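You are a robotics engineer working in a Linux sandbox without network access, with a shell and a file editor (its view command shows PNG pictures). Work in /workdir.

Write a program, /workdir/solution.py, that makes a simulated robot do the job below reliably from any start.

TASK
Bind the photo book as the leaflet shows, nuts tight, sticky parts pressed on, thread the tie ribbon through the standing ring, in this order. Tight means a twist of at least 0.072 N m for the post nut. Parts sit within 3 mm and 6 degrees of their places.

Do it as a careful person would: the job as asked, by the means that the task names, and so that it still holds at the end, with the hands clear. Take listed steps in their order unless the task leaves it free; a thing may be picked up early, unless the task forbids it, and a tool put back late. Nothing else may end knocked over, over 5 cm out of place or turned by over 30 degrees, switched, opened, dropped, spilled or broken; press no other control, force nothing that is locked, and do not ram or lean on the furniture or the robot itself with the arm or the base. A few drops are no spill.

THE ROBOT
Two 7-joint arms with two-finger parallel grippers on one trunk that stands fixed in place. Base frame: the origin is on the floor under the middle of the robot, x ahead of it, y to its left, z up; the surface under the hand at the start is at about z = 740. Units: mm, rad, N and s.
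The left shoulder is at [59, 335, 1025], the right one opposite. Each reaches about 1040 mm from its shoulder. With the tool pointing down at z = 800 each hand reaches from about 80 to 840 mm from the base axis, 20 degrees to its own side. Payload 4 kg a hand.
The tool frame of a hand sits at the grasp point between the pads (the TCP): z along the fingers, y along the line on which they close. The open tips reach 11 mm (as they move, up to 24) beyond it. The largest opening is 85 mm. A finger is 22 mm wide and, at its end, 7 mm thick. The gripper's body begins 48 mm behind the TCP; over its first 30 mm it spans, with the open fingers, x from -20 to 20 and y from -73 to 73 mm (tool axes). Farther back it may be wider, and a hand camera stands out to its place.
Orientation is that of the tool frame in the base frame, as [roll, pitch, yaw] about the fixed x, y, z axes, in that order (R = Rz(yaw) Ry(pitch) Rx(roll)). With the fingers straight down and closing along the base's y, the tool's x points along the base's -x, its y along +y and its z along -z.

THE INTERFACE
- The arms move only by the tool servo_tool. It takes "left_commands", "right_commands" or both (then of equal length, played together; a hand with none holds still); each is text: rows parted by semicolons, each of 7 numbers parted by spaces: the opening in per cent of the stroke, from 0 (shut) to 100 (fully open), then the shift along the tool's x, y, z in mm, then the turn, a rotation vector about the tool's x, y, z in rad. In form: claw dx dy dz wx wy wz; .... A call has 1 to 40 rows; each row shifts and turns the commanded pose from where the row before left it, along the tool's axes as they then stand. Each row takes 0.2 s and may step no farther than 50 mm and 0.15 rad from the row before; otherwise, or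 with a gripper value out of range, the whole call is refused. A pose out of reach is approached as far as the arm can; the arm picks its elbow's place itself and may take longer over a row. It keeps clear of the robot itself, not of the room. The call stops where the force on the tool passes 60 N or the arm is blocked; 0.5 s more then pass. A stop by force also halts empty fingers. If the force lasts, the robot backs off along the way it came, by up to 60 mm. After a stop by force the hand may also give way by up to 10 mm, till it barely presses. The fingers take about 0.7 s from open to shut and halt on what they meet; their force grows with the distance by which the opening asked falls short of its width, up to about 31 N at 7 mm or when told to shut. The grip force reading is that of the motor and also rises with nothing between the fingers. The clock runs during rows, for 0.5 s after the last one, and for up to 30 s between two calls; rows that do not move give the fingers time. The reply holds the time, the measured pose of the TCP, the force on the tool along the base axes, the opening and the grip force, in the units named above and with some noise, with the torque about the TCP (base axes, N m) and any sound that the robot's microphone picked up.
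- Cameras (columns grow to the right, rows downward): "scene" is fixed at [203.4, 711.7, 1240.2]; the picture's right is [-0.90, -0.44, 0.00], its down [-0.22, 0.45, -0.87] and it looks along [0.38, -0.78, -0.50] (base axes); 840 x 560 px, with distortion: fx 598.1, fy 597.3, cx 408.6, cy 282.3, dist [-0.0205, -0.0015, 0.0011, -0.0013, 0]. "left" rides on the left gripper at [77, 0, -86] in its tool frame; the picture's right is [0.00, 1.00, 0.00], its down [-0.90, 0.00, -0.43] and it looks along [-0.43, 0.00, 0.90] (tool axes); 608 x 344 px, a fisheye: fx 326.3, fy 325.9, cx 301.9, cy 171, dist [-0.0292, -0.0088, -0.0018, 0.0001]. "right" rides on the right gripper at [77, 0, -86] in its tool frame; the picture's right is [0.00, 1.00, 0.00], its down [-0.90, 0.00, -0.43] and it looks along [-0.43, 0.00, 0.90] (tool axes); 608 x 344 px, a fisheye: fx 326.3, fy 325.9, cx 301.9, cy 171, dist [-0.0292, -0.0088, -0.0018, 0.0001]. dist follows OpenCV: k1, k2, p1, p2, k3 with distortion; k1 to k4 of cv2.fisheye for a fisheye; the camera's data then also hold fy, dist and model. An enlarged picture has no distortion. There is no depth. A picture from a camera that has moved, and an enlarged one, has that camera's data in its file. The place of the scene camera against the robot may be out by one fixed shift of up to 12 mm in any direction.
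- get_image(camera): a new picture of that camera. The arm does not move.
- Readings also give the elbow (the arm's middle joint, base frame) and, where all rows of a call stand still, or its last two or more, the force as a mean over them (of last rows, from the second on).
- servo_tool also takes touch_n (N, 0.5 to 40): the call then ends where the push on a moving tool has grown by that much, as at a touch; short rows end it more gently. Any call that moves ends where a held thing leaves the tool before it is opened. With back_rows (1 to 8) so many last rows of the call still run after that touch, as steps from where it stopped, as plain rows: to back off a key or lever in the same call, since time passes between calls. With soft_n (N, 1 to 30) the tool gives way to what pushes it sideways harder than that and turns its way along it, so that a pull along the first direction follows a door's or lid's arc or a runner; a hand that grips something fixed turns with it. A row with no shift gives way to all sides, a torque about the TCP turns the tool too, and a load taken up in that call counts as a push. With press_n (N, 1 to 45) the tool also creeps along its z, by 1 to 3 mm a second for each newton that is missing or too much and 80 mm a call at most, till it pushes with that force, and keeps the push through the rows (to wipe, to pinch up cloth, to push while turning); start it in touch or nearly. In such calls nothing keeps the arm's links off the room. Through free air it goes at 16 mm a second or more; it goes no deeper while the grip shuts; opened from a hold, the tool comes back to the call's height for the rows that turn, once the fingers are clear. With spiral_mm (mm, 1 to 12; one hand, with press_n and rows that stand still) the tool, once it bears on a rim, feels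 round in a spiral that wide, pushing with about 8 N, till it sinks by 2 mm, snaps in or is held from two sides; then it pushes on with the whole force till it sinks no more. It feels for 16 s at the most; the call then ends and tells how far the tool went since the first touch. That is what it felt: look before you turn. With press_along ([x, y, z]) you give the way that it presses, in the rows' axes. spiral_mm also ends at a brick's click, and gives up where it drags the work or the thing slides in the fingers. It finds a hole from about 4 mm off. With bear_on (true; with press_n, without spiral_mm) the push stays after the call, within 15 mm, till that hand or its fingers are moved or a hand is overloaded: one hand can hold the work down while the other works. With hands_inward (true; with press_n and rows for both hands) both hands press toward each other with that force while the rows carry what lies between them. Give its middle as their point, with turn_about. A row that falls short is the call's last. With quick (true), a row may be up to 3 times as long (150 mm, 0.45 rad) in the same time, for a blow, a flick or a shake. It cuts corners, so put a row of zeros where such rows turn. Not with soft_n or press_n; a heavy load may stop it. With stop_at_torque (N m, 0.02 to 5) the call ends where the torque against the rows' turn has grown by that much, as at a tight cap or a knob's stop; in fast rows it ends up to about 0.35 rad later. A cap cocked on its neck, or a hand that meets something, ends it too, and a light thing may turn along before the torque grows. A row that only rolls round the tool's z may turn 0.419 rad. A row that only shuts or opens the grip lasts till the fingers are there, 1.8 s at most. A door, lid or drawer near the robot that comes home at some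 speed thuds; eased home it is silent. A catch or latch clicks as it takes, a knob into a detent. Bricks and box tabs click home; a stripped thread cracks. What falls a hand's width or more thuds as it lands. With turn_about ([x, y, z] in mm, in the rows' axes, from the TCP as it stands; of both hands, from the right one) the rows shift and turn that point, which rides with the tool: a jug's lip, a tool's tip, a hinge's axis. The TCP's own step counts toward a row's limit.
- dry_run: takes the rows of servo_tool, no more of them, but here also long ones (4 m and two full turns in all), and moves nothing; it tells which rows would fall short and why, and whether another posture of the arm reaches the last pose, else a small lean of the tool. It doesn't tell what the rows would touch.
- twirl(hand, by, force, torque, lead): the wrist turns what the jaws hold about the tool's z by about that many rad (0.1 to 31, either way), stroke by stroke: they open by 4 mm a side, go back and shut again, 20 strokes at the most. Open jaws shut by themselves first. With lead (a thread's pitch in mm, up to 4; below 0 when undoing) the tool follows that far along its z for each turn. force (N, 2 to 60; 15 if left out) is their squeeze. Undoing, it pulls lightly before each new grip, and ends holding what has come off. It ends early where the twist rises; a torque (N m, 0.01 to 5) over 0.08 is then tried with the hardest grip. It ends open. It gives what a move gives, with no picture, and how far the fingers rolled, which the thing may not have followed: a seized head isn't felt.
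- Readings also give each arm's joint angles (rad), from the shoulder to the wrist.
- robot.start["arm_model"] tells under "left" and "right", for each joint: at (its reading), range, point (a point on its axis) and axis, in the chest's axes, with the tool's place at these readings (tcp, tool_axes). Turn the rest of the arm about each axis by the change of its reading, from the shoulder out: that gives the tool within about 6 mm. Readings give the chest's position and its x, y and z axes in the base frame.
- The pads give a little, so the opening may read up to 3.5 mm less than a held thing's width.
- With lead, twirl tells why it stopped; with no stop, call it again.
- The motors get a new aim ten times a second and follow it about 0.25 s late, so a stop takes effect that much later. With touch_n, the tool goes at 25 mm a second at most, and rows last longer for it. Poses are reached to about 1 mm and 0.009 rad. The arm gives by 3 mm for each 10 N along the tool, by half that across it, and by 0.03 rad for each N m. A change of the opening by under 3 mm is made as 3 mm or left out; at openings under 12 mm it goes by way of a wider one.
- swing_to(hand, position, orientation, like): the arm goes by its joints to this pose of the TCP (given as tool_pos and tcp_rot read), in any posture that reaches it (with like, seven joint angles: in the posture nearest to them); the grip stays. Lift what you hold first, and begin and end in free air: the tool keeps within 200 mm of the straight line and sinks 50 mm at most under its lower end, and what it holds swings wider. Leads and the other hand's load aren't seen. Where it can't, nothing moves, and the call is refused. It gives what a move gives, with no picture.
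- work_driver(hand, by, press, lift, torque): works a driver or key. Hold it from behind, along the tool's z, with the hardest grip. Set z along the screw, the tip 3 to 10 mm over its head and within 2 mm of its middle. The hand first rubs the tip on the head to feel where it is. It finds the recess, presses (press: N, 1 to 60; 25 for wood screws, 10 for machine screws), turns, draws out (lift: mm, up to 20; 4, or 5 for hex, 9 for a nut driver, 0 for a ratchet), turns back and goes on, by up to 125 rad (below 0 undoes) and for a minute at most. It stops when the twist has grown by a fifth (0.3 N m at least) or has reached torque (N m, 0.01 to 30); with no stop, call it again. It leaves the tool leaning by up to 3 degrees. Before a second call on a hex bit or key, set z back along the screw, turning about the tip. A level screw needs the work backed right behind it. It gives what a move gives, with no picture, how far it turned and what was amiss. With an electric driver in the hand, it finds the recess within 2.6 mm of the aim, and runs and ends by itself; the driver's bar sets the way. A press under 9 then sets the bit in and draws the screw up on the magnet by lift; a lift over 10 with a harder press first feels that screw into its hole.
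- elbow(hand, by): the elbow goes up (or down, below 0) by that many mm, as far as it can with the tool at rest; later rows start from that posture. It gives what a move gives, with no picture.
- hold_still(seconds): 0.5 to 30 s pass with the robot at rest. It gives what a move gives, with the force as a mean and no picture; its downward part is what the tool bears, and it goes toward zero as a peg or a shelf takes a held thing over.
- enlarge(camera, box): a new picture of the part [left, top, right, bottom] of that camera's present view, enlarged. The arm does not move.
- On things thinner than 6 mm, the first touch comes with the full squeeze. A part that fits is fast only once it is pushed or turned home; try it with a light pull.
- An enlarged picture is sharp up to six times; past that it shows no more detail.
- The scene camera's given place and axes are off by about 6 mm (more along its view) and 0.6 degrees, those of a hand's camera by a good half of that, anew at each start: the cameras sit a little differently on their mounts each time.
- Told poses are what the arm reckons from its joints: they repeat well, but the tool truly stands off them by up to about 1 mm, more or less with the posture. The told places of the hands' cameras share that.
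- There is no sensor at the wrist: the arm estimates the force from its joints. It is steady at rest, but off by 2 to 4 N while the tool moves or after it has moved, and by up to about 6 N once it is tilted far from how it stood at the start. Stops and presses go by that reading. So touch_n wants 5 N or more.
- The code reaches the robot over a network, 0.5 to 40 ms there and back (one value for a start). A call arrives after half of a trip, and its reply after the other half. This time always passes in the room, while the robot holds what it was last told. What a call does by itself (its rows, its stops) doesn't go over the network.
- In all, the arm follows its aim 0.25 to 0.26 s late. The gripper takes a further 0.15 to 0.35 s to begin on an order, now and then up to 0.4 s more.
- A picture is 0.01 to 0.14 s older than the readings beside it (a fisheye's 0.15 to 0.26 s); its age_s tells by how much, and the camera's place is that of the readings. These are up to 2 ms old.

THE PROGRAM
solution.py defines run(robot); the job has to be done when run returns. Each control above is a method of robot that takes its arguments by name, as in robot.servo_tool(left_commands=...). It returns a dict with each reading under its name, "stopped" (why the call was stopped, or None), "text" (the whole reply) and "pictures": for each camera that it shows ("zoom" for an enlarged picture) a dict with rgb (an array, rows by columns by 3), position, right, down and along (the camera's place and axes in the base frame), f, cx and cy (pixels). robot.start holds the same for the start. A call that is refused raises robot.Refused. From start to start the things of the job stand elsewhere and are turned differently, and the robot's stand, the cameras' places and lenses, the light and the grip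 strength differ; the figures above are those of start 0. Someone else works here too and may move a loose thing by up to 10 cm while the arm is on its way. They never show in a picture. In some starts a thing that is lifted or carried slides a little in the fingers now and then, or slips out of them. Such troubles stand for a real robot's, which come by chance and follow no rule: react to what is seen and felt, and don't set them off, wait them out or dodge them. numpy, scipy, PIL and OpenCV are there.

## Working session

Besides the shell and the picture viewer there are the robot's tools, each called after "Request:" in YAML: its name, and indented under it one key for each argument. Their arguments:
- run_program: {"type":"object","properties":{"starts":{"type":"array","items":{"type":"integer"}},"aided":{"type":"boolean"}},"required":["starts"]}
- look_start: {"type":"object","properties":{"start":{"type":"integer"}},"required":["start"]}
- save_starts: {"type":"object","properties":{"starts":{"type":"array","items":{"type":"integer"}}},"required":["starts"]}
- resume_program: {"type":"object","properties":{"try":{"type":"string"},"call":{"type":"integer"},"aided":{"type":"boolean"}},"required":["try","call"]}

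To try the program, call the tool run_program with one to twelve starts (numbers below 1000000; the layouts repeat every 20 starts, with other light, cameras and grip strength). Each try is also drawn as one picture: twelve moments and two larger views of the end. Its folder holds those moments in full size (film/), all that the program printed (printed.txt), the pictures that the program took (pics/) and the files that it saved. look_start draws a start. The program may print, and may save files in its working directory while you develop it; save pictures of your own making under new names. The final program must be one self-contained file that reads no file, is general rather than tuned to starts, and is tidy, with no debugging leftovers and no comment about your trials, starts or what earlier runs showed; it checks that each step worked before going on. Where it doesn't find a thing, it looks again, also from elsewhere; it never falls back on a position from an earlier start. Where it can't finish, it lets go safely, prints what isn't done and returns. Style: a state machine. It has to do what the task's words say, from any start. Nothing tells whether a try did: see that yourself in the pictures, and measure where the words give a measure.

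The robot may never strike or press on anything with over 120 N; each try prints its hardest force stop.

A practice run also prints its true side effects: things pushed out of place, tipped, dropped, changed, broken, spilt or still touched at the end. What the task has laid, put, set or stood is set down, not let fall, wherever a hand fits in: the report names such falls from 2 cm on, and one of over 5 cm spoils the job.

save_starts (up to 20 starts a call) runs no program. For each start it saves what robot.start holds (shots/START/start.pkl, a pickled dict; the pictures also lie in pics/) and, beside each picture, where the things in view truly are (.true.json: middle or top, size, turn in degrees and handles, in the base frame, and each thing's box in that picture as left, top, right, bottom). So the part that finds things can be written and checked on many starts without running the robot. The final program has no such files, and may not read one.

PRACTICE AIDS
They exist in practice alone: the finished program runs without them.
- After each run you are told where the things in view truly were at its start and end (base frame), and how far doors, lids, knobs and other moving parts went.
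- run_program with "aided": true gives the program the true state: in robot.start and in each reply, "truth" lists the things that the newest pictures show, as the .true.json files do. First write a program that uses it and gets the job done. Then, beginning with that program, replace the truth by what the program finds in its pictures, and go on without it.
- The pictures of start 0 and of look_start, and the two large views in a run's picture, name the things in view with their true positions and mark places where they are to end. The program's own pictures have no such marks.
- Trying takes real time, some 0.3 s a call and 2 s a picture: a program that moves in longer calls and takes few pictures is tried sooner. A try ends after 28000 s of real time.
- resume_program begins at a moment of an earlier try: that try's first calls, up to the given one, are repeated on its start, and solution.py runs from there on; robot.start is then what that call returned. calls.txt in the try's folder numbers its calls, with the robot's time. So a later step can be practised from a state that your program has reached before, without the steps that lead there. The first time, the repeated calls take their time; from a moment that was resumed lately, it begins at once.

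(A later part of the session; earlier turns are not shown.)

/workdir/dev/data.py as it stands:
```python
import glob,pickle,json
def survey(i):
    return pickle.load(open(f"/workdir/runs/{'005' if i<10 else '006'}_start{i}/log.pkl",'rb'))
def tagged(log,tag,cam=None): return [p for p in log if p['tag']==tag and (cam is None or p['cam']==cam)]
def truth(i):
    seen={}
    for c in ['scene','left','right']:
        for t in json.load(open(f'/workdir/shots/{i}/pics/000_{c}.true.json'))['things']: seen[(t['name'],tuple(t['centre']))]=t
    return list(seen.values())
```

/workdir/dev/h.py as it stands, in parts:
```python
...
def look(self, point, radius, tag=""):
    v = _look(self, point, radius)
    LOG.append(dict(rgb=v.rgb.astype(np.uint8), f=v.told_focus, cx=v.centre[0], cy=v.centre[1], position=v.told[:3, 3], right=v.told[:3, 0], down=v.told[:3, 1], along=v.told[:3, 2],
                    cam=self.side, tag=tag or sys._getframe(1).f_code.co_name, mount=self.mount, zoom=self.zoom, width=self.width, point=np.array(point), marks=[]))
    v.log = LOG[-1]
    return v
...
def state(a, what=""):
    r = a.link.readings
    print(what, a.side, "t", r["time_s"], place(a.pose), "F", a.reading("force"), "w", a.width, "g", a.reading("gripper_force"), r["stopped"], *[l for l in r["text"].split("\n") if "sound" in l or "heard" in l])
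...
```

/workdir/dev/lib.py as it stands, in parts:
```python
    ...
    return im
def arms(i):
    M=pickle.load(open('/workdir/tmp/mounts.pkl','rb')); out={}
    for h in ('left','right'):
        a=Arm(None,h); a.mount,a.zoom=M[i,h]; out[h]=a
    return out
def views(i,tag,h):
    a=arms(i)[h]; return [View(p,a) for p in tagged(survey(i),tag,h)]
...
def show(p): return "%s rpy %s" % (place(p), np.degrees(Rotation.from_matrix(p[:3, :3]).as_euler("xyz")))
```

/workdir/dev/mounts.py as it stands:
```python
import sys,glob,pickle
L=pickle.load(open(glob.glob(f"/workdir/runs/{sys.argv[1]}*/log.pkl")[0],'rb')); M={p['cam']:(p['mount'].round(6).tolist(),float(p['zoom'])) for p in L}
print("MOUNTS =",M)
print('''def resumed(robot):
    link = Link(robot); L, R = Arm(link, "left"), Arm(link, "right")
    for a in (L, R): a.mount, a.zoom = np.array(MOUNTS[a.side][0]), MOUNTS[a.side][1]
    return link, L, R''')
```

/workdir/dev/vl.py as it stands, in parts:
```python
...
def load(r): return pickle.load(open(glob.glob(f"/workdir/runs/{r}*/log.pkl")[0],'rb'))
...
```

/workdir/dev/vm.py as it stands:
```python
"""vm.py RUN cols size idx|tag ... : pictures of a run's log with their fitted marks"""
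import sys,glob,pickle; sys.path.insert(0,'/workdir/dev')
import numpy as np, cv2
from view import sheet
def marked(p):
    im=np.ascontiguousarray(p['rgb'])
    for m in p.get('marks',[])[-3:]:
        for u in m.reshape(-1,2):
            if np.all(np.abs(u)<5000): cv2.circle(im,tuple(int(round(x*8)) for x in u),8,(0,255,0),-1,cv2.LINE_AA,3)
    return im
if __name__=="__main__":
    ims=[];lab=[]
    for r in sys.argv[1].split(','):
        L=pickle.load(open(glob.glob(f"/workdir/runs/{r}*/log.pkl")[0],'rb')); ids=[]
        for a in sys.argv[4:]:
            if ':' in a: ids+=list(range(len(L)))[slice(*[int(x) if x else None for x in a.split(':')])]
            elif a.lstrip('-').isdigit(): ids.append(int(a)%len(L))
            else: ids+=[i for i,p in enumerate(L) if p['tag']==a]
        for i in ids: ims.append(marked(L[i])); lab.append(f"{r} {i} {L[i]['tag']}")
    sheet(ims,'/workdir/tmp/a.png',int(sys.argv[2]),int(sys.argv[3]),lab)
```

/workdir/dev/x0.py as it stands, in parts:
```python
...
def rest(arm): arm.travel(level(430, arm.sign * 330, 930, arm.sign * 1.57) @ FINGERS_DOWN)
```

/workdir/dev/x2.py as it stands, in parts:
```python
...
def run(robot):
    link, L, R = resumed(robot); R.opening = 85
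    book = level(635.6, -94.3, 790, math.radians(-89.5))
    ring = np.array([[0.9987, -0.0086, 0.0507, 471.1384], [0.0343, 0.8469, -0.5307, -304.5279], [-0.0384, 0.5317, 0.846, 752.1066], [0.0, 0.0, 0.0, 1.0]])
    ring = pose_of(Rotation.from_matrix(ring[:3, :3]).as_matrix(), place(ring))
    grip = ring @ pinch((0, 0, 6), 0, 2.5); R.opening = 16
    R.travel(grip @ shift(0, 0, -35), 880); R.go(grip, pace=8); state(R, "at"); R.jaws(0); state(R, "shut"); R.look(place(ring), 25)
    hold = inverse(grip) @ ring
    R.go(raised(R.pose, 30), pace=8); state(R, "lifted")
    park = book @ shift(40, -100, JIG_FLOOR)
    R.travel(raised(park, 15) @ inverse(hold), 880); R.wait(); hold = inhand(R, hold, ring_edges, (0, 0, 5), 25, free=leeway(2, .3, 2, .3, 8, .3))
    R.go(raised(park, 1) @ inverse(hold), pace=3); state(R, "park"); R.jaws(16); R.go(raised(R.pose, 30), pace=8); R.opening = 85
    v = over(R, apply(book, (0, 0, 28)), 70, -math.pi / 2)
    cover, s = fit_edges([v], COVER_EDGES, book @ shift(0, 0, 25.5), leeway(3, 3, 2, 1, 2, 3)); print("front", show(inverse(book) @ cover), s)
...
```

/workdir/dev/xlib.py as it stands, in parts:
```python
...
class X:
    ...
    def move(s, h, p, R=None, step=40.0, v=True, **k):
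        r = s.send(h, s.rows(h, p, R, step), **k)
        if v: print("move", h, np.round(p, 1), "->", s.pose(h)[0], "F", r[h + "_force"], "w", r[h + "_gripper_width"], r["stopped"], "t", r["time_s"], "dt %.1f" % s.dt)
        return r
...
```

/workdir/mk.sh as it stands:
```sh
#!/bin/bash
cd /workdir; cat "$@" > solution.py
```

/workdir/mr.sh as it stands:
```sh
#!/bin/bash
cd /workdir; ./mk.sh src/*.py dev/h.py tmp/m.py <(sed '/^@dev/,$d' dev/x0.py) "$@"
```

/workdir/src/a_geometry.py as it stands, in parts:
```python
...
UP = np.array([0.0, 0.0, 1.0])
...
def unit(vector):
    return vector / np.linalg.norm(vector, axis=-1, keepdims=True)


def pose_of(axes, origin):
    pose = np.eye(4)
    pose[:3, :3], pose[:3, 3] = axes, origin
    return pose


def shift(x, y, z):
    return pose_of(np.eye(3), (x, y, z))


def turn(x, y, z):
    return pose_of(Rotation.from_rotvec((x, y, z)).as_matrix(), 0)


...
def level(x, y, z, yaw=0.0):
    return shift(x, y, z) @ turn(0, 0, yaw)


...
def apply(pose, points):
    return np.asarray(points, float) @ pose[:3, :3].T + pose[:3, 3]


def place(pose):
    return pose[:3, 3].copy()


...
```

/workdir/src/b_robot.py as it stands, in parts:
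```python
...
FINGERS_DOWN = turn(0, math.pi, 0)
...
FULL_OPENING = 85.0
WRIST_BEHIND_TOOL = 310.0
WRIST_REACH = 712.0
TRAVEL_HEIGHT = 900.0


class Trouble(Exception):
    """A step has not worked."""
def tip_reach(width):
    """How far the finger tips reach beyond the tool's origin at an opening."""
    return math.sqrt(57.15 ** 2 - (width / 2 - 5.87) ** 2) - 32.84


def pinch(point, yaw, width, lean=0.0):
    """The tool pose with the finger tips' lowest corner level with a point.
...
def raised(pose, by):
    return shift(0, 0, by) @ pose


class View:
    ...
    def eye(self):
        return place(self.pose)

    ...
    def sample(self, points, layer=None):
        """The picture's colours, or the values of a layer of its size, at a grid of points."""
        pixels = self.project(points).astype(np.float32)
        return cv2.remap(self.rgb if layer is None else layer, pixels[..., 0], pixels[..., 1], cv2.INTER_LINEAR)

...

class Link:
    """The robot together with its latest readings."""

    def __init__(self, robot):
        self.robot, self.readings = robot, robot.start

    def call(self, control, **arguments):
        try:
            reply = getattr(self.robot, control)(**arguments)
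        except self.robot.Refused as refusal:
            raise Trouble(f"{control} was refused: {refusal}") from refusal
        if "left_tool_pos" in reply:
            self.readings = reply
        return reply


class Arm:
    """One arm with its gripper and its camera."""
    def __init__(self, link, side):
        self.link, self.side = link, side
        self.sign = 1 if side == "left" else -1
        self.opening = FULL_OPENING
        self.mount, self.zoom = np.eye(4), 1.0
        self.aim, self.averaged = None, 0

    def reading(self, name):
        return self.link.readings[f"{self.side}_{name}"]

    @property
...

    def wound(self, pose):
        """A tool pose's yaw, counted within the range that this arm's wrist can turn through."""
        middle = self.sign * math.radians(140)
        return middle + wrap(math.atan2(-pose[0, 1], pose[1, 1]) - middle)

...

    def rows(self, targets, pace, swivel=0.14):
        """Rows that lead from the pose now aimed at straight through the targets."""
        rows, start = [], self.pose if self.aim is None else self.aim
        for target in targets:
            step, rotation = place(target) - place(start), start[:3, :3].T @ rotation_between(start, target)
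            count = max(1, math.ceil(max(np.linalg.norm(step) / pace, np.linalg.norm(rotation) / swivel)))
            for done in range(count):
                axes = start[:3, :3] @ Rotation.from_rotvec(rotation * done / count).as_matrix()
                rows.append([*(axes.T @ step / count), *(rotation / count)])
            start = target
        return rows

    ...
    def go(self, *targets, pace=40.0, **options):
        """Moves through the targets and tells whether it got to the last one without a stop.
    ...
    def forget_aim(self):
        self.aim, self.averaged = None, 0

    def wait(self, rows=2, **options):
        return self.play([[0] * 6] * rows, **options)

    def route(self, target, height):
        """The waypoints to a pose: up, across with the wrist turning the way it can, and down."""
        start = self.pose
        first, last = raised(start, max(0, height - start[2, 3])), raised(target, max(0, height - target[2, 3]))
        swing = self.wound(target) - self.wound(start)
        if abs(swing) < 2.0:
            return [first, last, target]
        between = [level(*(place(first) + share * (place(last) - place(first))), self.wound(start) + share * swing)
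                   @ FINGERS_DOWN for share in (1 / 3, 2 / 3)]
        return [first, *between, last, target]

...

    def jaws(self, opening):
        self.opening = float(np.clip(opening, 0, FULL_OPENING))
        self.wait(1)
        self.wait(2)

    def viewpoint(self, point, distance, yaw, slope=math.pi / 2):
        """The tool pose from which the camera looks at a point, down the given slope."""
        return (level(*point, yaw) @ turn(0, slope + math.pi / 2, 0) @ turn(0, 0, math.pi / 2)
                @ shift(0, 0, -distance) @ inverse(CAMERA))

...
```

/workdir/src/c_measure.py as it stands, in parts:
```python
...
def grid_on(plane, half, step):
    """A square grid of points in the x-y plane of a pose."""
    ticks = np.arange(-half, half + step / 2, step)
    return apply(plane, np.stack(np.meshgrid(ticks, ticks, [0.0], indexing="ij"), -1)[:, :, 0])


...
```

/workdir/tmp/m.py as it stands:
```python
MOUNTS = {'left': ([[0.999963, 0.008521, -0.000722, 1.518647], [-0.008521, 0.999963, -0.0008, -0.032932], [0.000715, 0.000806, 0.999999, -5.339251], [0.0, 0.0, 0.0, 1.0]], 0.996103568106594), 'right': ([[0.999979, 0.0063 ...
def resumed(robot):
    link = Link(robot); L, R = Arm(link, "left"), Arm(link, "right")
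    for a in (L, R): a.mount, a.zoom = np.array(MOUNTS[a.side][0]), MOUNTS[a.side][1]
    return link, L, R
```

View /workdir/tmp/a.png

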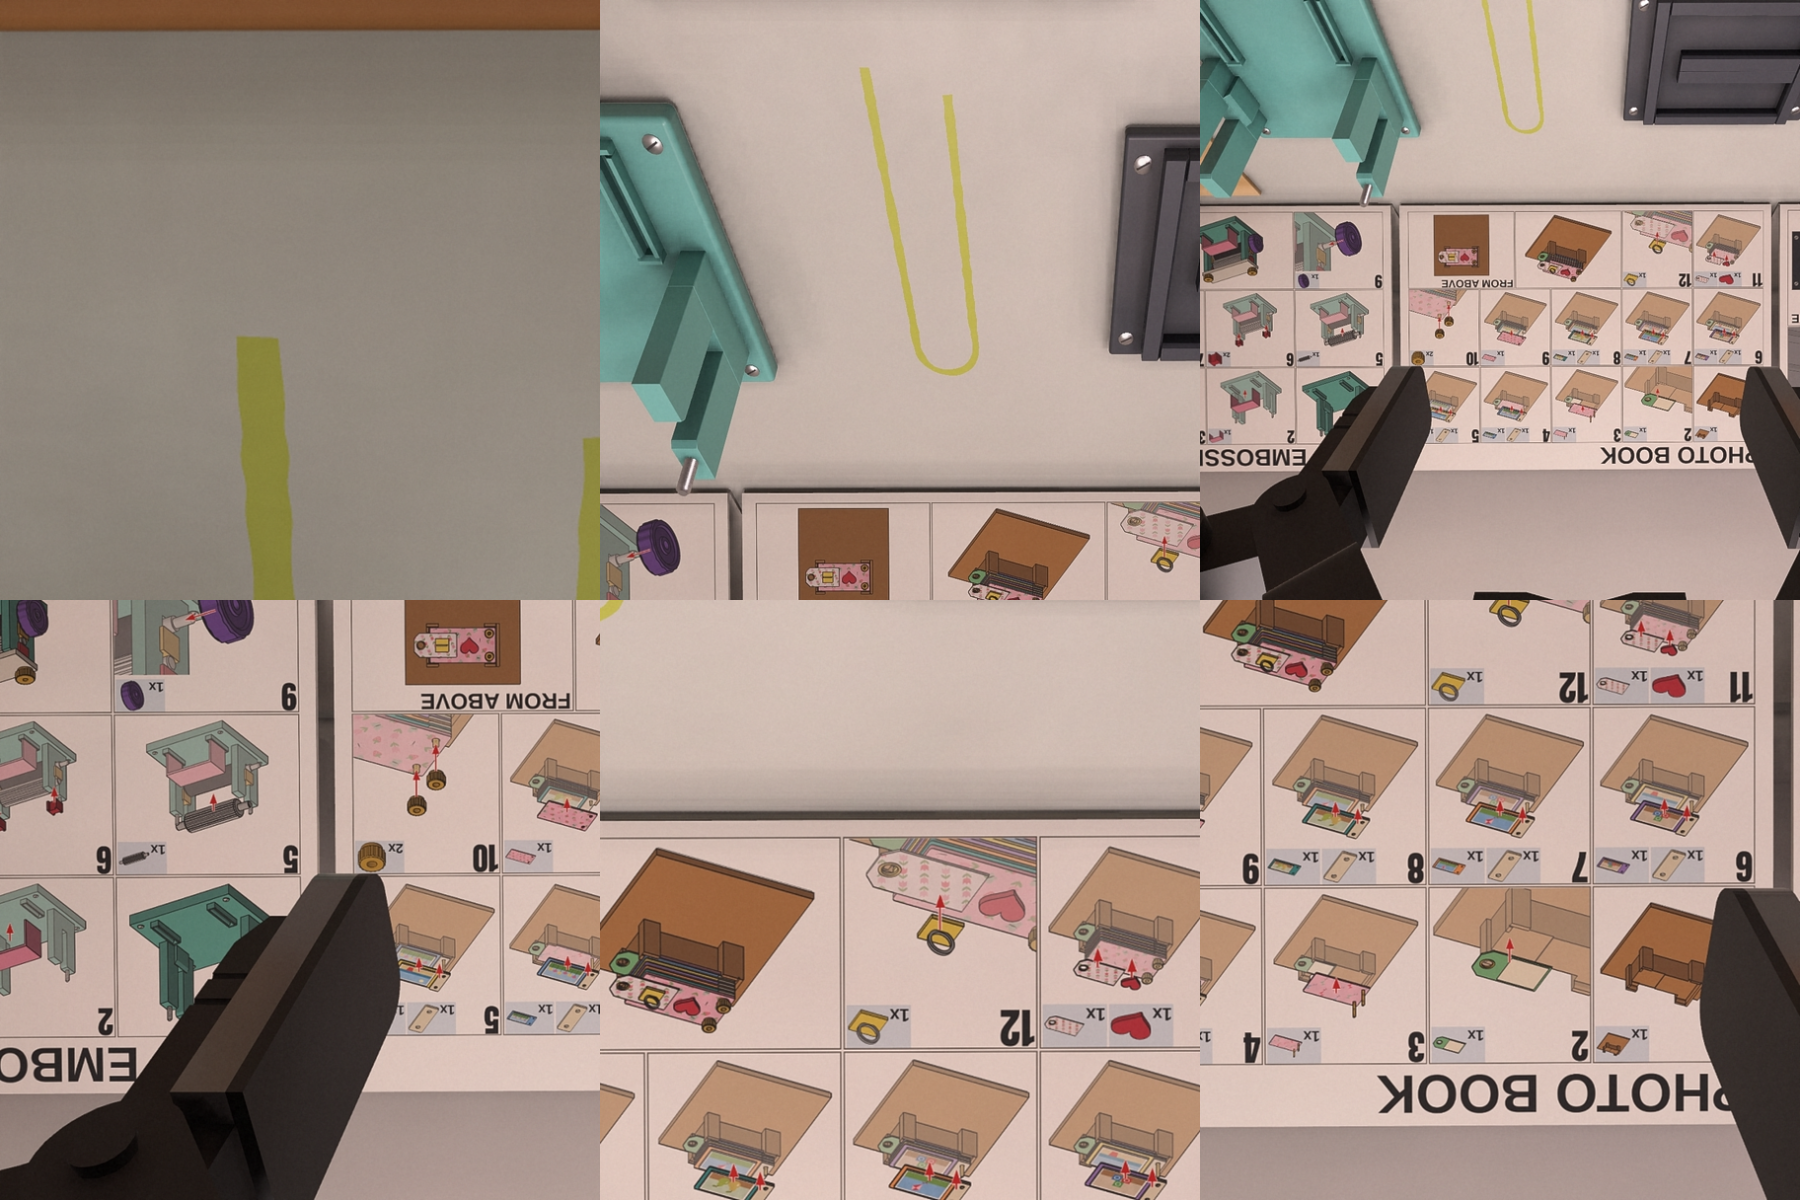

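```bash
cd /workdir
cat > tmp/t.py <<'E'
exec(open('/workdir/dev/lib.py').read())
class Chain:
    def __init__(self, model, chest):
        self.at, self.points, self.axes = (np.array(model[k], float) for k in ("at", "point", "axis"))
        self.points += chest; self.limits = np.array(model["range"]).T
        self.home = pose_of(np.array(model["tool_axes"]).T, chest + model["tcp"])
    def forward(self, angles):
        pose, joints = np.eye(4), []
        for point, axis, angle in zip(self.points, self.axes, angles - self.at):
            axes = cv2.Rodrigues(axis * angle)[0]
            pose = pose @ pose_of(axes, point - axes @ point); joints.append(apply(pose, point))
        return pose @ self.home, np.array(joints)
s=pickle.load(open('shots/5/start.pkl','rb'))
C=Chain(s['arm_model']['right'],np.array(s['chest position']))
for q in ([-0.988, 0.977, -1.136, 1.759, 0.41, 0.965, 2.991],[-0.997, 0.787, -0.613, 1.517, 0.07, 1.14, 2.042],[0.661, 0.946, 0.461, 1.075, -0.403, 1.206, -2.253]):
    p,j=C.forward(np.array(q)); print(show(p)); print(j[[1,3,5]])
print(s['arm_model']['left'])
for i in range(20):
    T={t['name']:t for t in truth(i)}; s=pickle.load(open(f'shots/{i}/start.pkl','rb'))
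    v=views(i,'jig','right')[0]; print(i, s['chest position'], s['chest axes'][0], v.eye, [ (n,T[n]['centre'][:2]) for n in ('front cover','heart sticker') if n in T])
E
python tmp/t.py
```

```text
[ 477.77 -330.62  861.12] rpy [ 150.04   -1.12 -177.46]
[[  55.28 -332.89 1024.8 ]
 [ 242.41 -623.31 1265.01]
 [ 489.94 -484.89 1129.15]]
[ 475.11 -518.23  872.89] rpy [179.53 -23.25  90.87]
[[  55.25 -332.85 1024.8 ]
 [ 214.69 -581.52 1324.42]
 [ 474.35 -640.61 1157.16]]
[615.9  -50.63 843.39] rpy [ 179.62    0.1  -116.14]
[[  63.13 -334.17 1024.8 ]
 [ 334.19 -124.14 1268.6 ]
 [ 617.58  -52.08 1152.88]]
{'at': [0.09477, 0.32655, -0.5229, 1.47393, 0.16319, 1.38352, 2.51589], 'range': [[-3.05433, 3.05433], [-2.19911, 2.19911], [-3.05433, 3.05433], [0.03491, 2.53073], [-3.05433, 3.05433], [-2.04204, 2.04204], [-3.05433, 3.05433]], 'point': [[60.0, 330.0, -128.4], [60.5, 335.4, 0.0], [128.3, 335.3, 199.3], [192.0, 323.7, 399.5], [354.6, 198.6, 362.0], [438.9, 137.6, 342.4], [438.9, 137.3, 175.0]], 'axis': [[0.0, 0.0, -1.0], [0.0946, 0.9955, 0.0], [0.3194, -0.0304, 0.9471], [0.5528, 0.8178, -0.1602], [0.797, -0.575, -0.185], [0.585, 0.811, -0.0005], [0.0007, -0.0012, -1.0]], 'slides': [False, False, False, False, False, False, False], 'tcp': [439.0, 137.1, 32.9], 'tool_axes': [[-1.0, -0.0008, -0.0007], [-0.0008, 1.0, -0.0012], [0.0007, -0.0012, -1.0]]}
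0 [0.3, 0.1, 1024.6] [1.0, 0.0004, 0.0] [ 519.87  -29.95 1024.38] [('front cover', [444.0, 280.0]), ('heart sticker', [350.0, -297.0])]
1 [-0.1, 0.0, 1024.7] [1.0, 0.0004, 0.0] [ 536.96  -27.46 1028.83] [('front cover', [467.0, 296.0]), ('heart sticker', [352.0, -306.0])]
2 [0.0, -0.0, 1024.8] [1.0, 0.0, 0.0] [ 687.61  -24.93 1022.95] [('front cover', [609.0, 270.0]), ('heart sticker', [516.0, -276.0])]
3 [0.1, -0.0, 1024.7] [1.0, 0.0004, 0.0] [ 576.76   68.97 1015.23] [('front cover', [495.0, 372.0]), ('heart sticker', [420.0, -192.0])]
4 [0.0, -0.1, 1024.8] [1.0, 0.0004, 0.0] [ 572.69  -19.66 1024.64] [('front cover', [488.0, 307.0]), ('heart sticker', [407.0, -315.0])]
5 [-0.2, 0.1, 1024.8] [1.0, 0.0004, 0.0] [ 624.57  -81.93 1021.36] [('front cover', [539.0, 212.0]), ('heart sticker', [470.0, -342.0])]
6 [-0.1, 0.1, 1024.9] [1.0, 0.0, 0.0] [ 533.07   -7.25 1027.74] [('front cover', [446.0, 311.0]), ('heart sticker', [367.0, -286.0])]
7 [0.1, 0.1, 1024.5] [1.0, 0.0, 0.0] [ 586.31  -79.48 1024.84] [('front cover', [516.0, 218.0]), ('heart sticker', [416.0, -345.0])]
8 [0.1, -0.0, 1024.8] [1.0, 0.0, 0.0] [ 677.99   82.47 1026.31] [('front cover', [583.0, 396.0]), ('heart sticker', [520.0, -192.0])]
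9 [0.2, -0.1, 1024.9] [1.0, 0.0004, 0.0] [ 573.32  -15.27 1020.45] [('front cover', [494.0, 295.0]), ('heart sticker', [399.0, -283.0])]
10 [-0.1, 0.0, 1024.6] [1.0, 0.0, 0.0] [ 584.3    62.54 1026.48] [('front cover', [509.0, 364.0]), ('heart sticker', [412.0, -199.0])]
11 [0.0, -0.1, 1024.8] [1.0, 0.0004, 0.0] [ 642.05  -57.47 1030.65] [('front cover', [561.0, 265.0]), ('heart sticker', [470.0, -342.0])]
12 [-0.0, 0.1, 1024.7] [1.0, 0.0004, 0.0] [ 478.17   -1.28 1032.76] [('front cover', [396.0, 320.0]), ('heart sticker', [312.0, -285.0])]
13 [-0.1, -0.2, 1024.9] [1.0, 0.0004, 0.0] [ 533.33   71.3  1022.51] [('front cover', [461.0, 368.0]), ('heart sticker', [370.0, -192.0])]
14 [0.2, 0.0, 1024.7] [1.0, 0.0004, 0.0] [ 478.2   -63.8  1032.54] [('front cover', [399.0, 271.0]), ('heart sticker', [316.0, -359.0])]
15 [-0.2, -0.1, 1024.7] [1.0, 0.0004, 0.0] [ 638.61   23.81 1029.72] [('front cover', [565.0, 335.0]), ('heart sticker', [470.0, -242.0])]
16 [0.1, 0.1, 1024.8] [1.0, 0.0, 0.0] [ 576.24   75.5  1033.7 ] [('front cover', [516.0, 411.0]), ('heart sticker', [400.0, -215.0])]
17 [0.2, 0.2, 1024.9] [1.0, 0.0004, 0.0] [ 674.65   37.04 1019.55] [('front cover', [612.0, 336.0]), ('heart sticker', [503.0, -227.0])]
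18 [-0.1, 0.1, 1024.8] [1.0, 0.0004, 0.0] [ 647.43  -58.94 1028.35] [('front cover', [561.0, 265.0]), ('heart sticker', [470.0, -342.0])]
19 [0.0, -0.3, 1024.6] [1.0, 0.0, 0.0] [ 546.45   -5.67 1019.38] [('front cover', [464.0, 323.0]), ('heart sticker', [370.0, -292.0])]
```

```bash
cd /workdir; python - <<'E'
s=open('src/b_robot.py').read()
s=s.replace('''WRIST_BEHIND_TOOL = 310.0
WRIST_REACH = 712.0
TRAVEL_HEIGHT = 900.0
''','''WRIST_BEHIND_TOOL = 310.0
EASY_REACH = 715.0
TRAVEL_HEIGHT = 920.0
WALL_CLEARANCE = 85.0
''')
s=s.replace('''class Link:''','''class Chain:
    """The joints of an arm."""

    def __init__(self, model, chest):
        self.at, self.axes = np.array(model["at"]), np.array(model["axis"])
        self.points = np.array(model["point"]) + chest
        self.home = pose_of(np.array(model["tool_axes"]).T, np.array(model["tcp"]) + chest)
        self.limits = np.array(model["range"]).T + [[0.15], [-0.12]]
        self.shoulder = self.points[1]

    def forward(self, angles):
        """The tool's pose and the places of the joints."""
        pose, joints = np.eye(4), []
        for point, axis, angle in zip(self.points, self.axes, angles - self.at):
            axes = cv2.Rodrigues(axis * angle)[0]
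            pose = pose @ pose_of(axes, point - axes @ point)
            joints.append(apply(pose, point))
        return pose @ self.home, np.array(joints)

    def reach(self, pose):
        """How far the wrist is from the shoulder."""
        return np.linalg.norm(apply(pose, (0, 0, -WRIST_BEHIND_TOOL)) - self.shoulder)

    def solve(self, target):
        """Joint angles for a tool pose, with the elbow as high as it can be, or None."""
        def misses(angles):
            pose = self.forward(angles)[0]
            return np.r_[place(pose) - place(target), 100 * (pose - target)[:3, :3].ravel(), angles[2]]

        wrist = apply(target, (0, 0, -WRIST_BEHIND_TOOL)) - self.shoulder
        bearing = math.atan2(wrist[1], wrist[0]) * self.axes[0, 2]
        guesses = [np.array([bearing, 0.7, 0, 1.4, 0, 1.0, roll]) for roll in (-2.2, 0, 2.2)]
        for guess in sorted(guesses, key=lambda angles: np.linalg.norm(misses(angles)[3:])):
            found = optimize.least_squares(misses, guess, bounds=self.limits, max_nfev=40, ftol=1e-4)
            if np.linalg.norm(found.fun[:-1]) < 0.5 and abs(found.x[2]) < 0.9 and found.x[5] > 0.15:
                return found.x
        return None


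class Link:''')
s=s.replace('''        self.aim, self.averaged = None, 0

    def reading''','''        self.aim, self.averaged = None, 0
        self.chain = Chain(link.readings["arm_model"][side], link.readings["chest position"])
        self.wall = -math.inf

    def reading''',1)
a=s.index("    def wound(self"); b=s.index("    def rows(self")
s=s[:a]+'''    def posture(self, pose):
        """Joint angles for a tool pose that keep the arm off the wall on the right, or None."""
        angles = self.chain.solve(pose) if self.chain.reach(pose) < 735 else None
        if angles is None or self.chain.forward(angles)[1][:, 1].min() < self.wall + WALL_CLEARANCE:
            return None
        return angles

    def overhead(self, pose, height=TRAVEL_HEIGHT):
        """A pose raised to a height, and drawn toward the shoulder if it is hard to reach there."""
        pose = raised(pose, max(0, height - pose[2, 3]))
        inward = unit((self.chain.shoulder - place(pose)) * (1, 1, 0))
        while self.chain.reach(pose) > EASY_REACH:
            pose = shift(*(3 * inward)) @ pose
        return pose

    def can_work(self, *poses):
        """Whether the arm can come down to the first of the poses and take up all of them."""
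        return all(self.posture(pose) is not None for pose in (*poses, self.overhead(poses[0])))

'''+s[b:]
a=s.index("    def route(self"); b=s.index("    def jaws(self")
s=s[:a]+'''    def move(self, *targets, pace=40.0):
        """Moves through free air."""
        if not self.go(*targets, pace=pace):
            raise Trouble(f"the {self.side} arm was stopped on its way")
        if np.linalg.norm(place(targets[-1]) - place(self.pose)) > 5:
            raise Trouble(f"the {self.side} arm does not reach its goal")

    def travel(self, target):
        """Goes up, swings over to above a pose, and comes down to it."""
        above = self.overhead(target)
        angles = self.posture(above)
        if angles is None:
            raise Trouble(f"the {self.side} arm cannot take up a pose")
        if self.pose[2, 3] < TRAVEL_HEIGHT - 5:
            self.move(self.overhead(self.pose))
        if abs(angles - self.reading("joint angles")).max() > 0.3:
            self.forget_aim()
            self.link.call("swing_to", hand=self.side, position=list(place(above)), like=list(angles),
                           orientation=list(Rotation.from_matrix(above[:3, :3]).as_euler("xyz")))
        self.move(above, target)

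'''+s[b:]
open('src/b_robot.py','w').write(s)
s=open('dev/x0.py').read()
import re
s=re.sub(r"(\.travel\(.*?\)), (8\d\d|9\d\d|0)\)",r"\1)",s)
open('dev/x0.py','w').write(s)
s=open('dev/x2.py').read()
s=re.sub(r"(\.travel\(.*?\)), (8\d\d|9\d\d|0)\)",r"\1)",s)
s=s.replace("grip = ring @ pinch((0, 0, 6), 0, 2.5)","grip = ring @ pinch((0, 0, 6), math.pi, 2.5)")
open('dev/x2.py','w').write(s)
s=open('dev/mounts.py').read()
s=s.replace('''    link = Link(robot); L''','''    robot.start.setdefault("arm_model", MODEL)
    link = Link(robot); L''').replace('''print("MOUNTS =",M)''','''print("MOUNTS =",M)
st=int(glob.glob(f"/workdir/runs/{sys.argv[1]}*")[0].split('start')[1])%20
print("MODEL =",pickle.load(open(f'/workdir/shots/{st}/start.pkl','rb'))['arm_model'])''')
open('dev/mounts.py','w').write(s)
s=open('dev/lib.py').read()
s=s.replace("def arms(i):","""class FakeLink:
    def __init__(s,i=5): s.readings=pickle.load(open(f'/workdir/shots/{i}/start.pkl','rb'))
_FL=FakeLink()
def arms(i):""").replace("Arm(None,","Arm(_FL,")
open('dev/lib.py','w').write(s)
E
python dev/mounts.py 017 > tmp/m.py; grep -n "travel" dev/x0.py dev/x2.py | cut -c1-170
cat > tmp/t.py <<'E'
exec(open('/workdir/dev/lib.py').read())
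A=arms(5); R=A['right']; L=A['left']
t=time.time()
for a in (R,L):
  for yaw in range(0,360,45):
    print(yaw,a.posture(pinch((500,a.sign*300,760),math.radians(yaw),50)))
print(time.time()-t)
import itertools
P=[pinch((x,y,900),math.radians(yaw),50,lean) for x,y in ((320,-300),(680,-400),(640,0),(470,50)) for yaw in (-90,-200) for lean in (0,0.4)]
P=[R.overhead(p) for p in P]; Q=[R.posture(p) for p in P]; print([q is None for q in Q])
lo=[min(R.chain.forward(a+(b-a)*s)[0][2,3] for s in np.linspace(0,1,11)) for a,b in itertools.combinations([q for q in Q if q is not None],2)]
print(np.sort(lo)[:20])
E
python tmp/t.py
```

```text
dev/x0.py:4:        arm.travel(arm.viewpoint(C, d, arm.sign * math.radians(yaw), math.radians(el))); arm.wait()
dev/x0.py:8:    arm.travel(arm.viewpoint(P, d, yaw, math.radians(88))); arm.wait()
dev/x0.py:13:    arm.travel(raised(pose @ grip, 25)); arm.go(pose @ grip, pace=10); state(arm, "at grip")
dev/x0.py:26:    arm.travel(raised(g, 20)); arm.go(raised(g, 2), pace=6)
dev/x0.py:41:    arm.travel(raised(goal, POST_TOP + 6) @ shift(28, 0, 0)); arm.wait()
dev/x0.py:54:def rest(arm): arm.travel(level(430, arm.sign * 330, 930, arm.sign * 1.57) @ FINGERS_DOWN)
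dev/x2.py:4:        R.travel(R.viewpoint(P, 170, math.radians(yaw), math.radians(sl))); R.wait(); vs.append(R.look(P, r))
dev/x2.py:13:    R.travel(grip @ shift(0, 0, -35)); R.go(grip, pace=8); state(R, "at"); R.jaws(0); state(R, "shut"); R.look(place(ring), 25)
dev/x2.py:17:    R.travel(raised(park, 15) @ inverse(hold)); R.wait(); hold = inhand(R, hold, ring_edges, (0, 0, 5), 25, free=leeway(2, .3, 2, .3, 8, .3))
dev/x2.py:21:    R.opening = 72; g = book @ pinch((25, 0, 11), 0, 58); R.travel(raised(g, 35)); R.go(g, pace=8); R.jaws(54); state(R, "square"); R.jaws(72); R.go(raised(g
dev/x2.py:29:    R.travel(raised(goal, 15)); R.go(raised(goal, 5), pace=5); R.go(raised(goal, -3), pace=1, touch_n=5); state(R, "down"); print(show(inverse(top) @ R.pose 
dev/x2.py:35:    R.travel(raised(goal, 15)); R.go(raised(goal, 5), pace=5); R.go(raised(goal, 0.3), pace=1); state(R, "down"); R.jaws(48); R.go(raised(R.pose, 25), pace=8
dev/x2.py:41:    R.travel(raised(goal, 15)); R.go(raised(goal, 5), pace=5); R.go(raised(goal, 1), pace=2); R.wait(10, press_n=22); R.forget_aim(); state(R, "pressed"); R.
dev/x2.py:47:    P = apply(book, (0, 130, -50)); L.travel(L.viewpoint(P, 220, 0, math.radians(65))); L.wait(); L.look(P, 100); rest(L)
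0 [-0.19  0.73 -0.39  1.85  0.43  0.64  2.69]
45 [ 0.06  0.68 -0.    1.87  0.    0.59 -2.42]
90 [ 0.    0.69 -0.09  1.86  0.1   0.6  -1.73]
135 [ 0.06  0.68  0.    1.87  0.    0.59 -0.85]
180 [ 0.06  0.68 -0.    1.87  0.    0.59 -0.06]
225 [-0.02  0.69 -0.12  1.86  0.14  0.6   0.6 ]
270 [0.06 0.68 0.   1.87 0.   0.59 1.51]
315 [ 0.06  0.68 -0.    1.87  0.    0.59  2.29]
0 [-0.19  0.73 -0.39  1.85  0.43  0.64  2.68]
45 [0.07 0.68 0.   1.87 0.   0.59 2.29]
90 [ 0.07  0.68 -0.    1.87  0.    0.59  1.51]
135 [ 0.07  0.68 -0.    1.87  0.    0.59  0.72]
180 [ 0.07  0.68 -0.    1.87  0.    0.59 -0.07]
225 [ 0.07  0.68  0.    1.87  0.    0.59 -0.85]
270 [ 0.07  0.68  0.    1.87  0.    0.59 -1.64]
315 [ 0.07  0.68 -0.    1.87  0.    0.59 -2.42]
2.3206355571746826
[False, False, False, True, False, False, False, False, False, False, False, False, False, False, False, False]
[899.76 901.14 901.59 902.12 902.46 905.35 905.52 908.22 909.83 911.13 912.18 913.26 916.26 916.28 916.33 916.33 916.35 916.36 916.39 916.39]
```

```bash
cd /workdir; ./mr.sh dev/x2.py
```

```text
(no output)
```

Request:
resume_program:
  try: "023_start5"
  call: 468

```text
start 5: the program ran to its end; ended at 1066 s after 137 calls; force stops 0; side effects: none; picture: runs/025_start5/film.png
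truly, at the start (base frame, mm): green cover tag middle [552.0, -437.0, 755.0], turned -90.0 degrees; back cover middle [552.0, -282.0, 773.0], turned -90.0 degrees; blue photo page middle [540.0, 82.0, 756.0], turned -92.0 degrees; spacer strip middle [635.0, -254.0, 755.0], turned -90.0 degrees; yellow photo page middle [622.0, 213.0, 756.0], turned -89.0 degrees; spacer strip middle [635.0, -302.0, 755.0], turned -90.0 degrees; purple photo page middle [457.0, 82.0, 756.0], turned -88.0 degrees; spacer strip middle [635.0, -350.0, 755.0], turned -90.0 degrees; orange photo page middle [623.0, 83.0, 756.0], turned -91.0 degrees; spacer strip middle [635.0, -398.0, 755.0], turned -90.0 degrees; teal photo page middle [456.0, 212.0, 756.0], turned -89.0 degrees; spacer strip middle [635.0, -446.0, 755.0], turned -90.0 degrees; front cover middle [539.0, 212.0, 755.0], turned -90.0 degrees; white cover tag middle [469.0, -265.0, 755.0], turned -90.0 degrees; heart sticker middle [470.0, -342.0, 756.0], turned -90.0 degrees; standing ring middle [471.0, -311.0, 760.0], turned 2.0 degrees
truly, at the end (base frame, mm): green cover tag middle [635.0, -140.0, 789.0], turned -90.0 degrees; back cover middle [635.0, -95.0, 809.0], turned -90.0 degrees; blue photo page middle [538.0, 82.0, 756.0], turned -89.0 degrees; yellow photo page middle [635.0, -94.0, 798.0], turned -90.0 degrees; purple photo page middle [635.0, -94.0, 803.0], turned -89.0 degrees; orange photo page middle [635.0, -95.0, 808.0], turned -89.0 degrees; spacer strip middle [635.0, -51.0, 809.0], turned -88.0 degrees; teal photo page middle [636.0, -95.0, 813.0], turned -89.0 degrees; spacer strip middle [635.0, -51.0, 814.0], turned -88.0 degrees; front cover middle [636.0, -94.0, 817.0], turned -88.0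 degrees; white cover tag middle [639.0, -139.0, 820.0], turned -89.0 degrees; heart sticker middle [637.0, -79.0, 821.0], turned -88.0 degrees; standing ring middle [636.0, -129.0, 831.0], turned -90.0 degrees; post nut middle [616.0, -51.0, 824.0], turned 103.0 degrees; post nut middle [468.0, -492.0, 747.0], turned 8.0 degrees; tie ribbon middle [814.0, -95.0, 741.0]
```

```bash
cd /workdir; cat runs/025_start5/out.txt;  python dev/vm.py 025 5 380 0:
```

```text
at right t 865.8 [ 472.9 -319.5  778.4] F [0.1, 1.3, 1.6] w 15.8 g 0.1 None
shut right t 868.1 [ 473.  -321.   777.5] F [-0.7, -1.9, 0.6] w 2.0 g 36.7 None
lifted right t 869.6 [ 473.2 -321.8  806.8] F [-0.3, -0.9, -1.6] w 2.0 g 37.1 None
  in hand: share 0.29 [ 1.37  0.1  -3.09] rpy [ 0.   -2.47 -0.01]
park right t 883.5 [ 536.6 -135.   786.9] F [0.6, -0.4, -0.2] w 2.0 g 37.7 None
front [ 0.41 -1.16 26.06] rpy [ 0.01 -0.14 -0.84] 0.9337349397590361
square right t 909.8 [ 635.  -119.6  821.2] F [-1.6, -1.0, 1.6] w 58.4 g 23.2 None
front [ 0.07 -1.02 26.07] rpy [ 0.02 -0.17 -0.42] 0.927710843373494
heart [ 469.78 -338.98  754.  ] rpy [ -0.     0.   -92.81] 0.17204301075268819
at grip right t 932.2 [ 469.6 -338.5  778.2] F [0.4, -0.2, 0.1] w 40.3 g 0.0 None
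closed right t 934.5 [ 469.5 -338.5  778.3] F [0.3, -0.3, 0.1] w 25.7 g 17.4 None
lifted right t 936.7 [ 469.5 -338.6  808.5] F [0.8, 0.2, 0.7] w 25.7 g 16.9 None
  in hand: share 0.14 [-0.42 -0.74 -0.48] rpy [0.02 0.   0.  ]
down right t 946.2 [635.7 -83.9 842.7] F [-0.5, 0.5, 3.3] w 25.7 g 17.2 None
[-10.25   0.64  -1.12] rpy [-0.13 -0.23  0.21]
pressed right t 956.2 [638.8 -82.3 845.2] F [-5.9, -3.1, 22.0] w 0.0 g 33.6 None
tag [ 468.97 -264.65  754.  ] rpy [  0.    -0.   -89.48] 0.8661417322834646
at grip right t 971.4 [ 469.5 -286.5  774.8] F [-0.7, -0.7, 1.1] w 54.5 g 0.1 None
closed right t 973.7 [ 469.6 -286.4  775.1] F [0.2, 0.6, 0.6] w 39.9 g 23.4 None
lifted right t 976.2 [ 470.1 -285.8  805.4] F [0.9, -0.2, -0.4] w 39.9 g 23.7 None
  in hand: share 0.89 [ 0.06  0.23 -0.17] rpy [ 0.   -0.01 -0.09]
down right t 984.6 [ 635.4 -161.3  840.3] F [0.1, 0.3, 0.6] w 39.9 g 23.6 None
tag [45.45  0.53  0.  ] rpy [ 0.   -0.    0.13] 0.8976377952755905
pressed right t 1002.5 [ 636.9 -126.5  843.3] F [-3.2, -1.9, 21.5] w 0.0 g 33.0 None
ring [-2.24  0.91 -0.  ] rpy [ 0.   -0.    0.69] 0.6222222222222222
at grip right t 1025.6 [ 536.5 -133.   780.1] F [0.3, -0.2, 1.2] w 15.8 g 0.0 None
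closed right t 1027.6 [ 536.6 -133.1  780.1] F [0.2, 0.3, -0.7] w 2.0 g 37.7 None
lifted right t 1029.9 [ 537.1 -133.   810.4] F [-0.1, -0.2, 0.4] w 2.0 g 37.2 None
  in hand: share 0.24 [-1.61 -0.06 -2.84] rpy [ 0.    2.25 -0.  ]
pressed right t 1039.5 [ 635.8 -128.3  848. ] F [-4.0, -1.3, 21.9] w 2.0 g 37.0 None
ring [34.56  1.55  0.43] rpy [-5.53  0.18  0.58] 0.6916666666666667
[[0.01141, 0.99531, 0.09602, 636.17498], [-0.99993, 0.01137, 0.00102, -128.92856], [-7e-05, -0.09602, 0.99538, 819.61151], [0.0, 0.0, 0.0, 1.0]]
tag [45.17 -0.14 -2.32] rpy [-3.5  -3.77  1.53] 0.3155080213903743
heart [-14.95   1.36   0.86] rpy [ 1.18  8.8  10.11] 0.77
Traceback (most recent call last):
  File "solution.py", line 659, in run
    try: f(robot)
         ~^^^^^^^
  File "solution.py", line 782, in run
    P = apply(book, (0, 130, -50)); L.travel(L.viewpoint(P, 220, 0, math.radians(65))); L.wait(); L.look(P, 100); rest(L)
                                    ~~~~~~~~^^^^^^^^^^^^^^^^^^^^^^^^^^^^^^^^^^^^^^^^^^
  File "solution.py", line 323, in travel
    self.move(above, target)
    ~~~~~~~~~^^^^^^^^^^^^^^^
  File "solution.py", line 309, in move
    raise Trouble(f"the {self.side} arm does not reach its goal")
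<run_path>.Trouble: the left arm does not reach its goal
```

View /workdir/tmp/a.png

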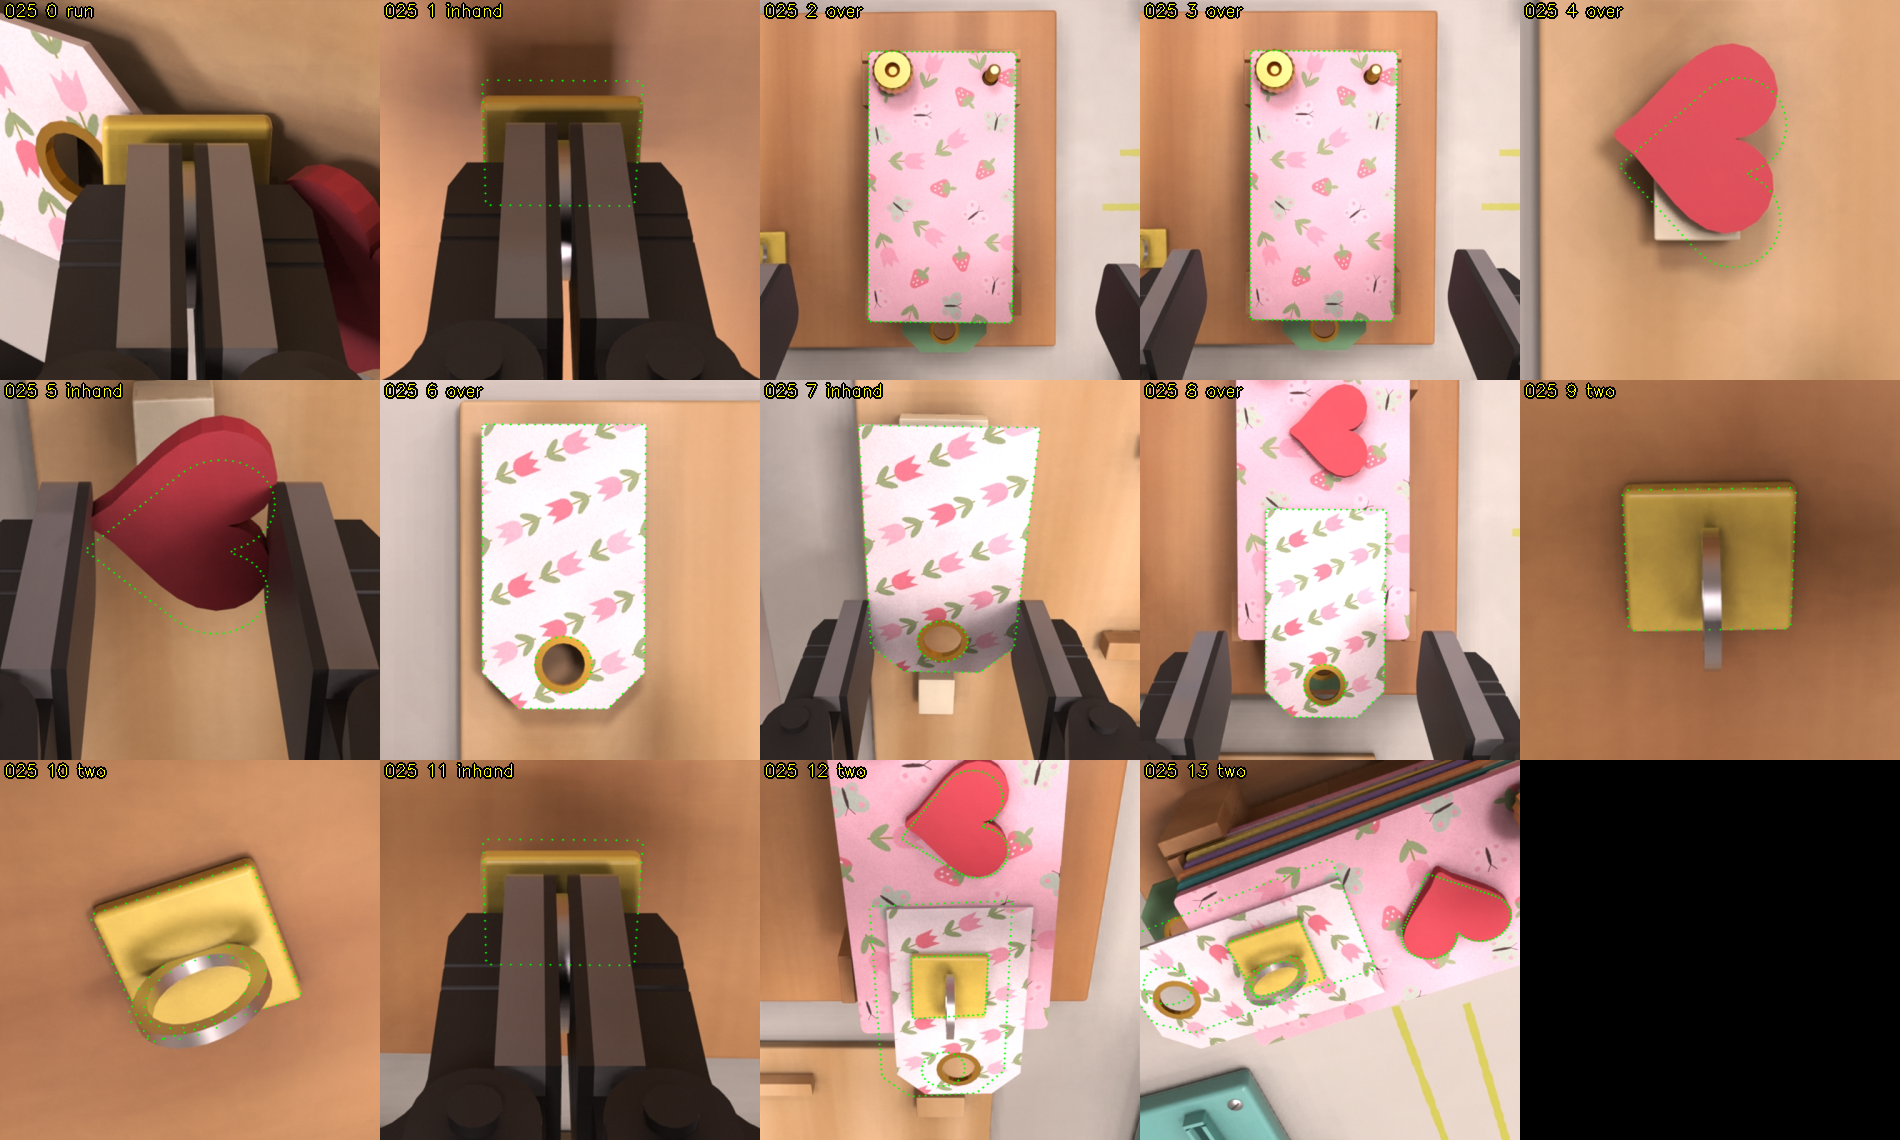

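```bash
cd /workdir
tail -3 runs/025_start5/calls.txt; cat > dev/x2.py <<'E'
def ribbon_ends(v, P):
    pts = grid_on(level(P[0], P[1], 740.5), 70, 0.4); c = v.sample(pts)
    m = ((c[..., 1] - c[..., 2]) / (c.sum(2) + 30) > 0.08) & (c[..., 1] > 0.85 * c[..., 0])
    n, lab = cv2.connectedComponents(m.astype(np.uint8)); out = []
    for k in range(1, n):
        q = pts[lab == k]
        if len(q) > 500:
            x0 = np.sort(q[:, 0])[5]; out.append((x0, [q[(q[:, 0] > x0 + a) & (q[:, 0] < x0 + a + 4), 1].mean() for a in (0, 15, 30)]))
    return out
def sideview(L, P, yaw=90, sl=25, r=45):
    L.travel(L.viewpoint(P, 260, math.radians(yaw), math.radians(sl))); L.wait(); return L.look(P, r)
@dev
def run(robot):
    link, L, R = resumed(robot); R.opening = 85; R.wall = -694
    L.move(raised(L.pose, 40) @ shift(40, 0, 0)); rest(L)
    P = np.array([765, -95, 740.])
    R.travel(R.viewpoint(P, 200, math.pi, math.radians(88))); R.wait(); v = R.look(P, 70)
    ends = ribbon_ends(v, P); print(ends)
    x0, ys = min(ends, key=lambda e: e[0])
    lean = math.radians(20)
    def corner(p, lean): return level(*p, math.pi) @ FINGERS_DOWN @ turn(0, lean, 0) @ shift(11, 0, -tip_reach(2))
    p = np.array([x0 + 18, ys[1], 740.])
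    g = corner(p, lean); print(show(g), apply(g, (-11, 0, 24)), apply(g, (11, 0, 24)), apply(g, (0, 0, -310)))
    R.opening = 14; R.travel(raised(g, 20)); R.go(raised(g, 3), pace=5); R.go(raised(g, -5), pace=1, touch_n=5); state(R, "touch"); print(apply(R.pose, (-11, 0, 24)))
    R.look(p, 30)
    R.jaws(0); state(R, "shut"); R.look(p, 30)
    R.go(raised(R.pose, 30), pace=5); state(R, "up"); R.wait(); R.look(p + 30 * UP, 40)
    R.go(raised(corner(p - (50, 0, 0), lean), 92), pace=10); state(R, "up")
    Q = p + (-50, 0, 92); sideview(L, Q, 80, 10); L.look(Q - 30 * UP, 90)
    R.go(raised(corner(p - (50, 0, 0), math.radians(5)), 92), pace=10); R.wait(); L.look(Q, 45)
E
./mr.sh dev/x2.py
```

```text
603 1059.9 s servo_tool
604 1064.3 s swing_to
605 1065.8 s servo_tool
```

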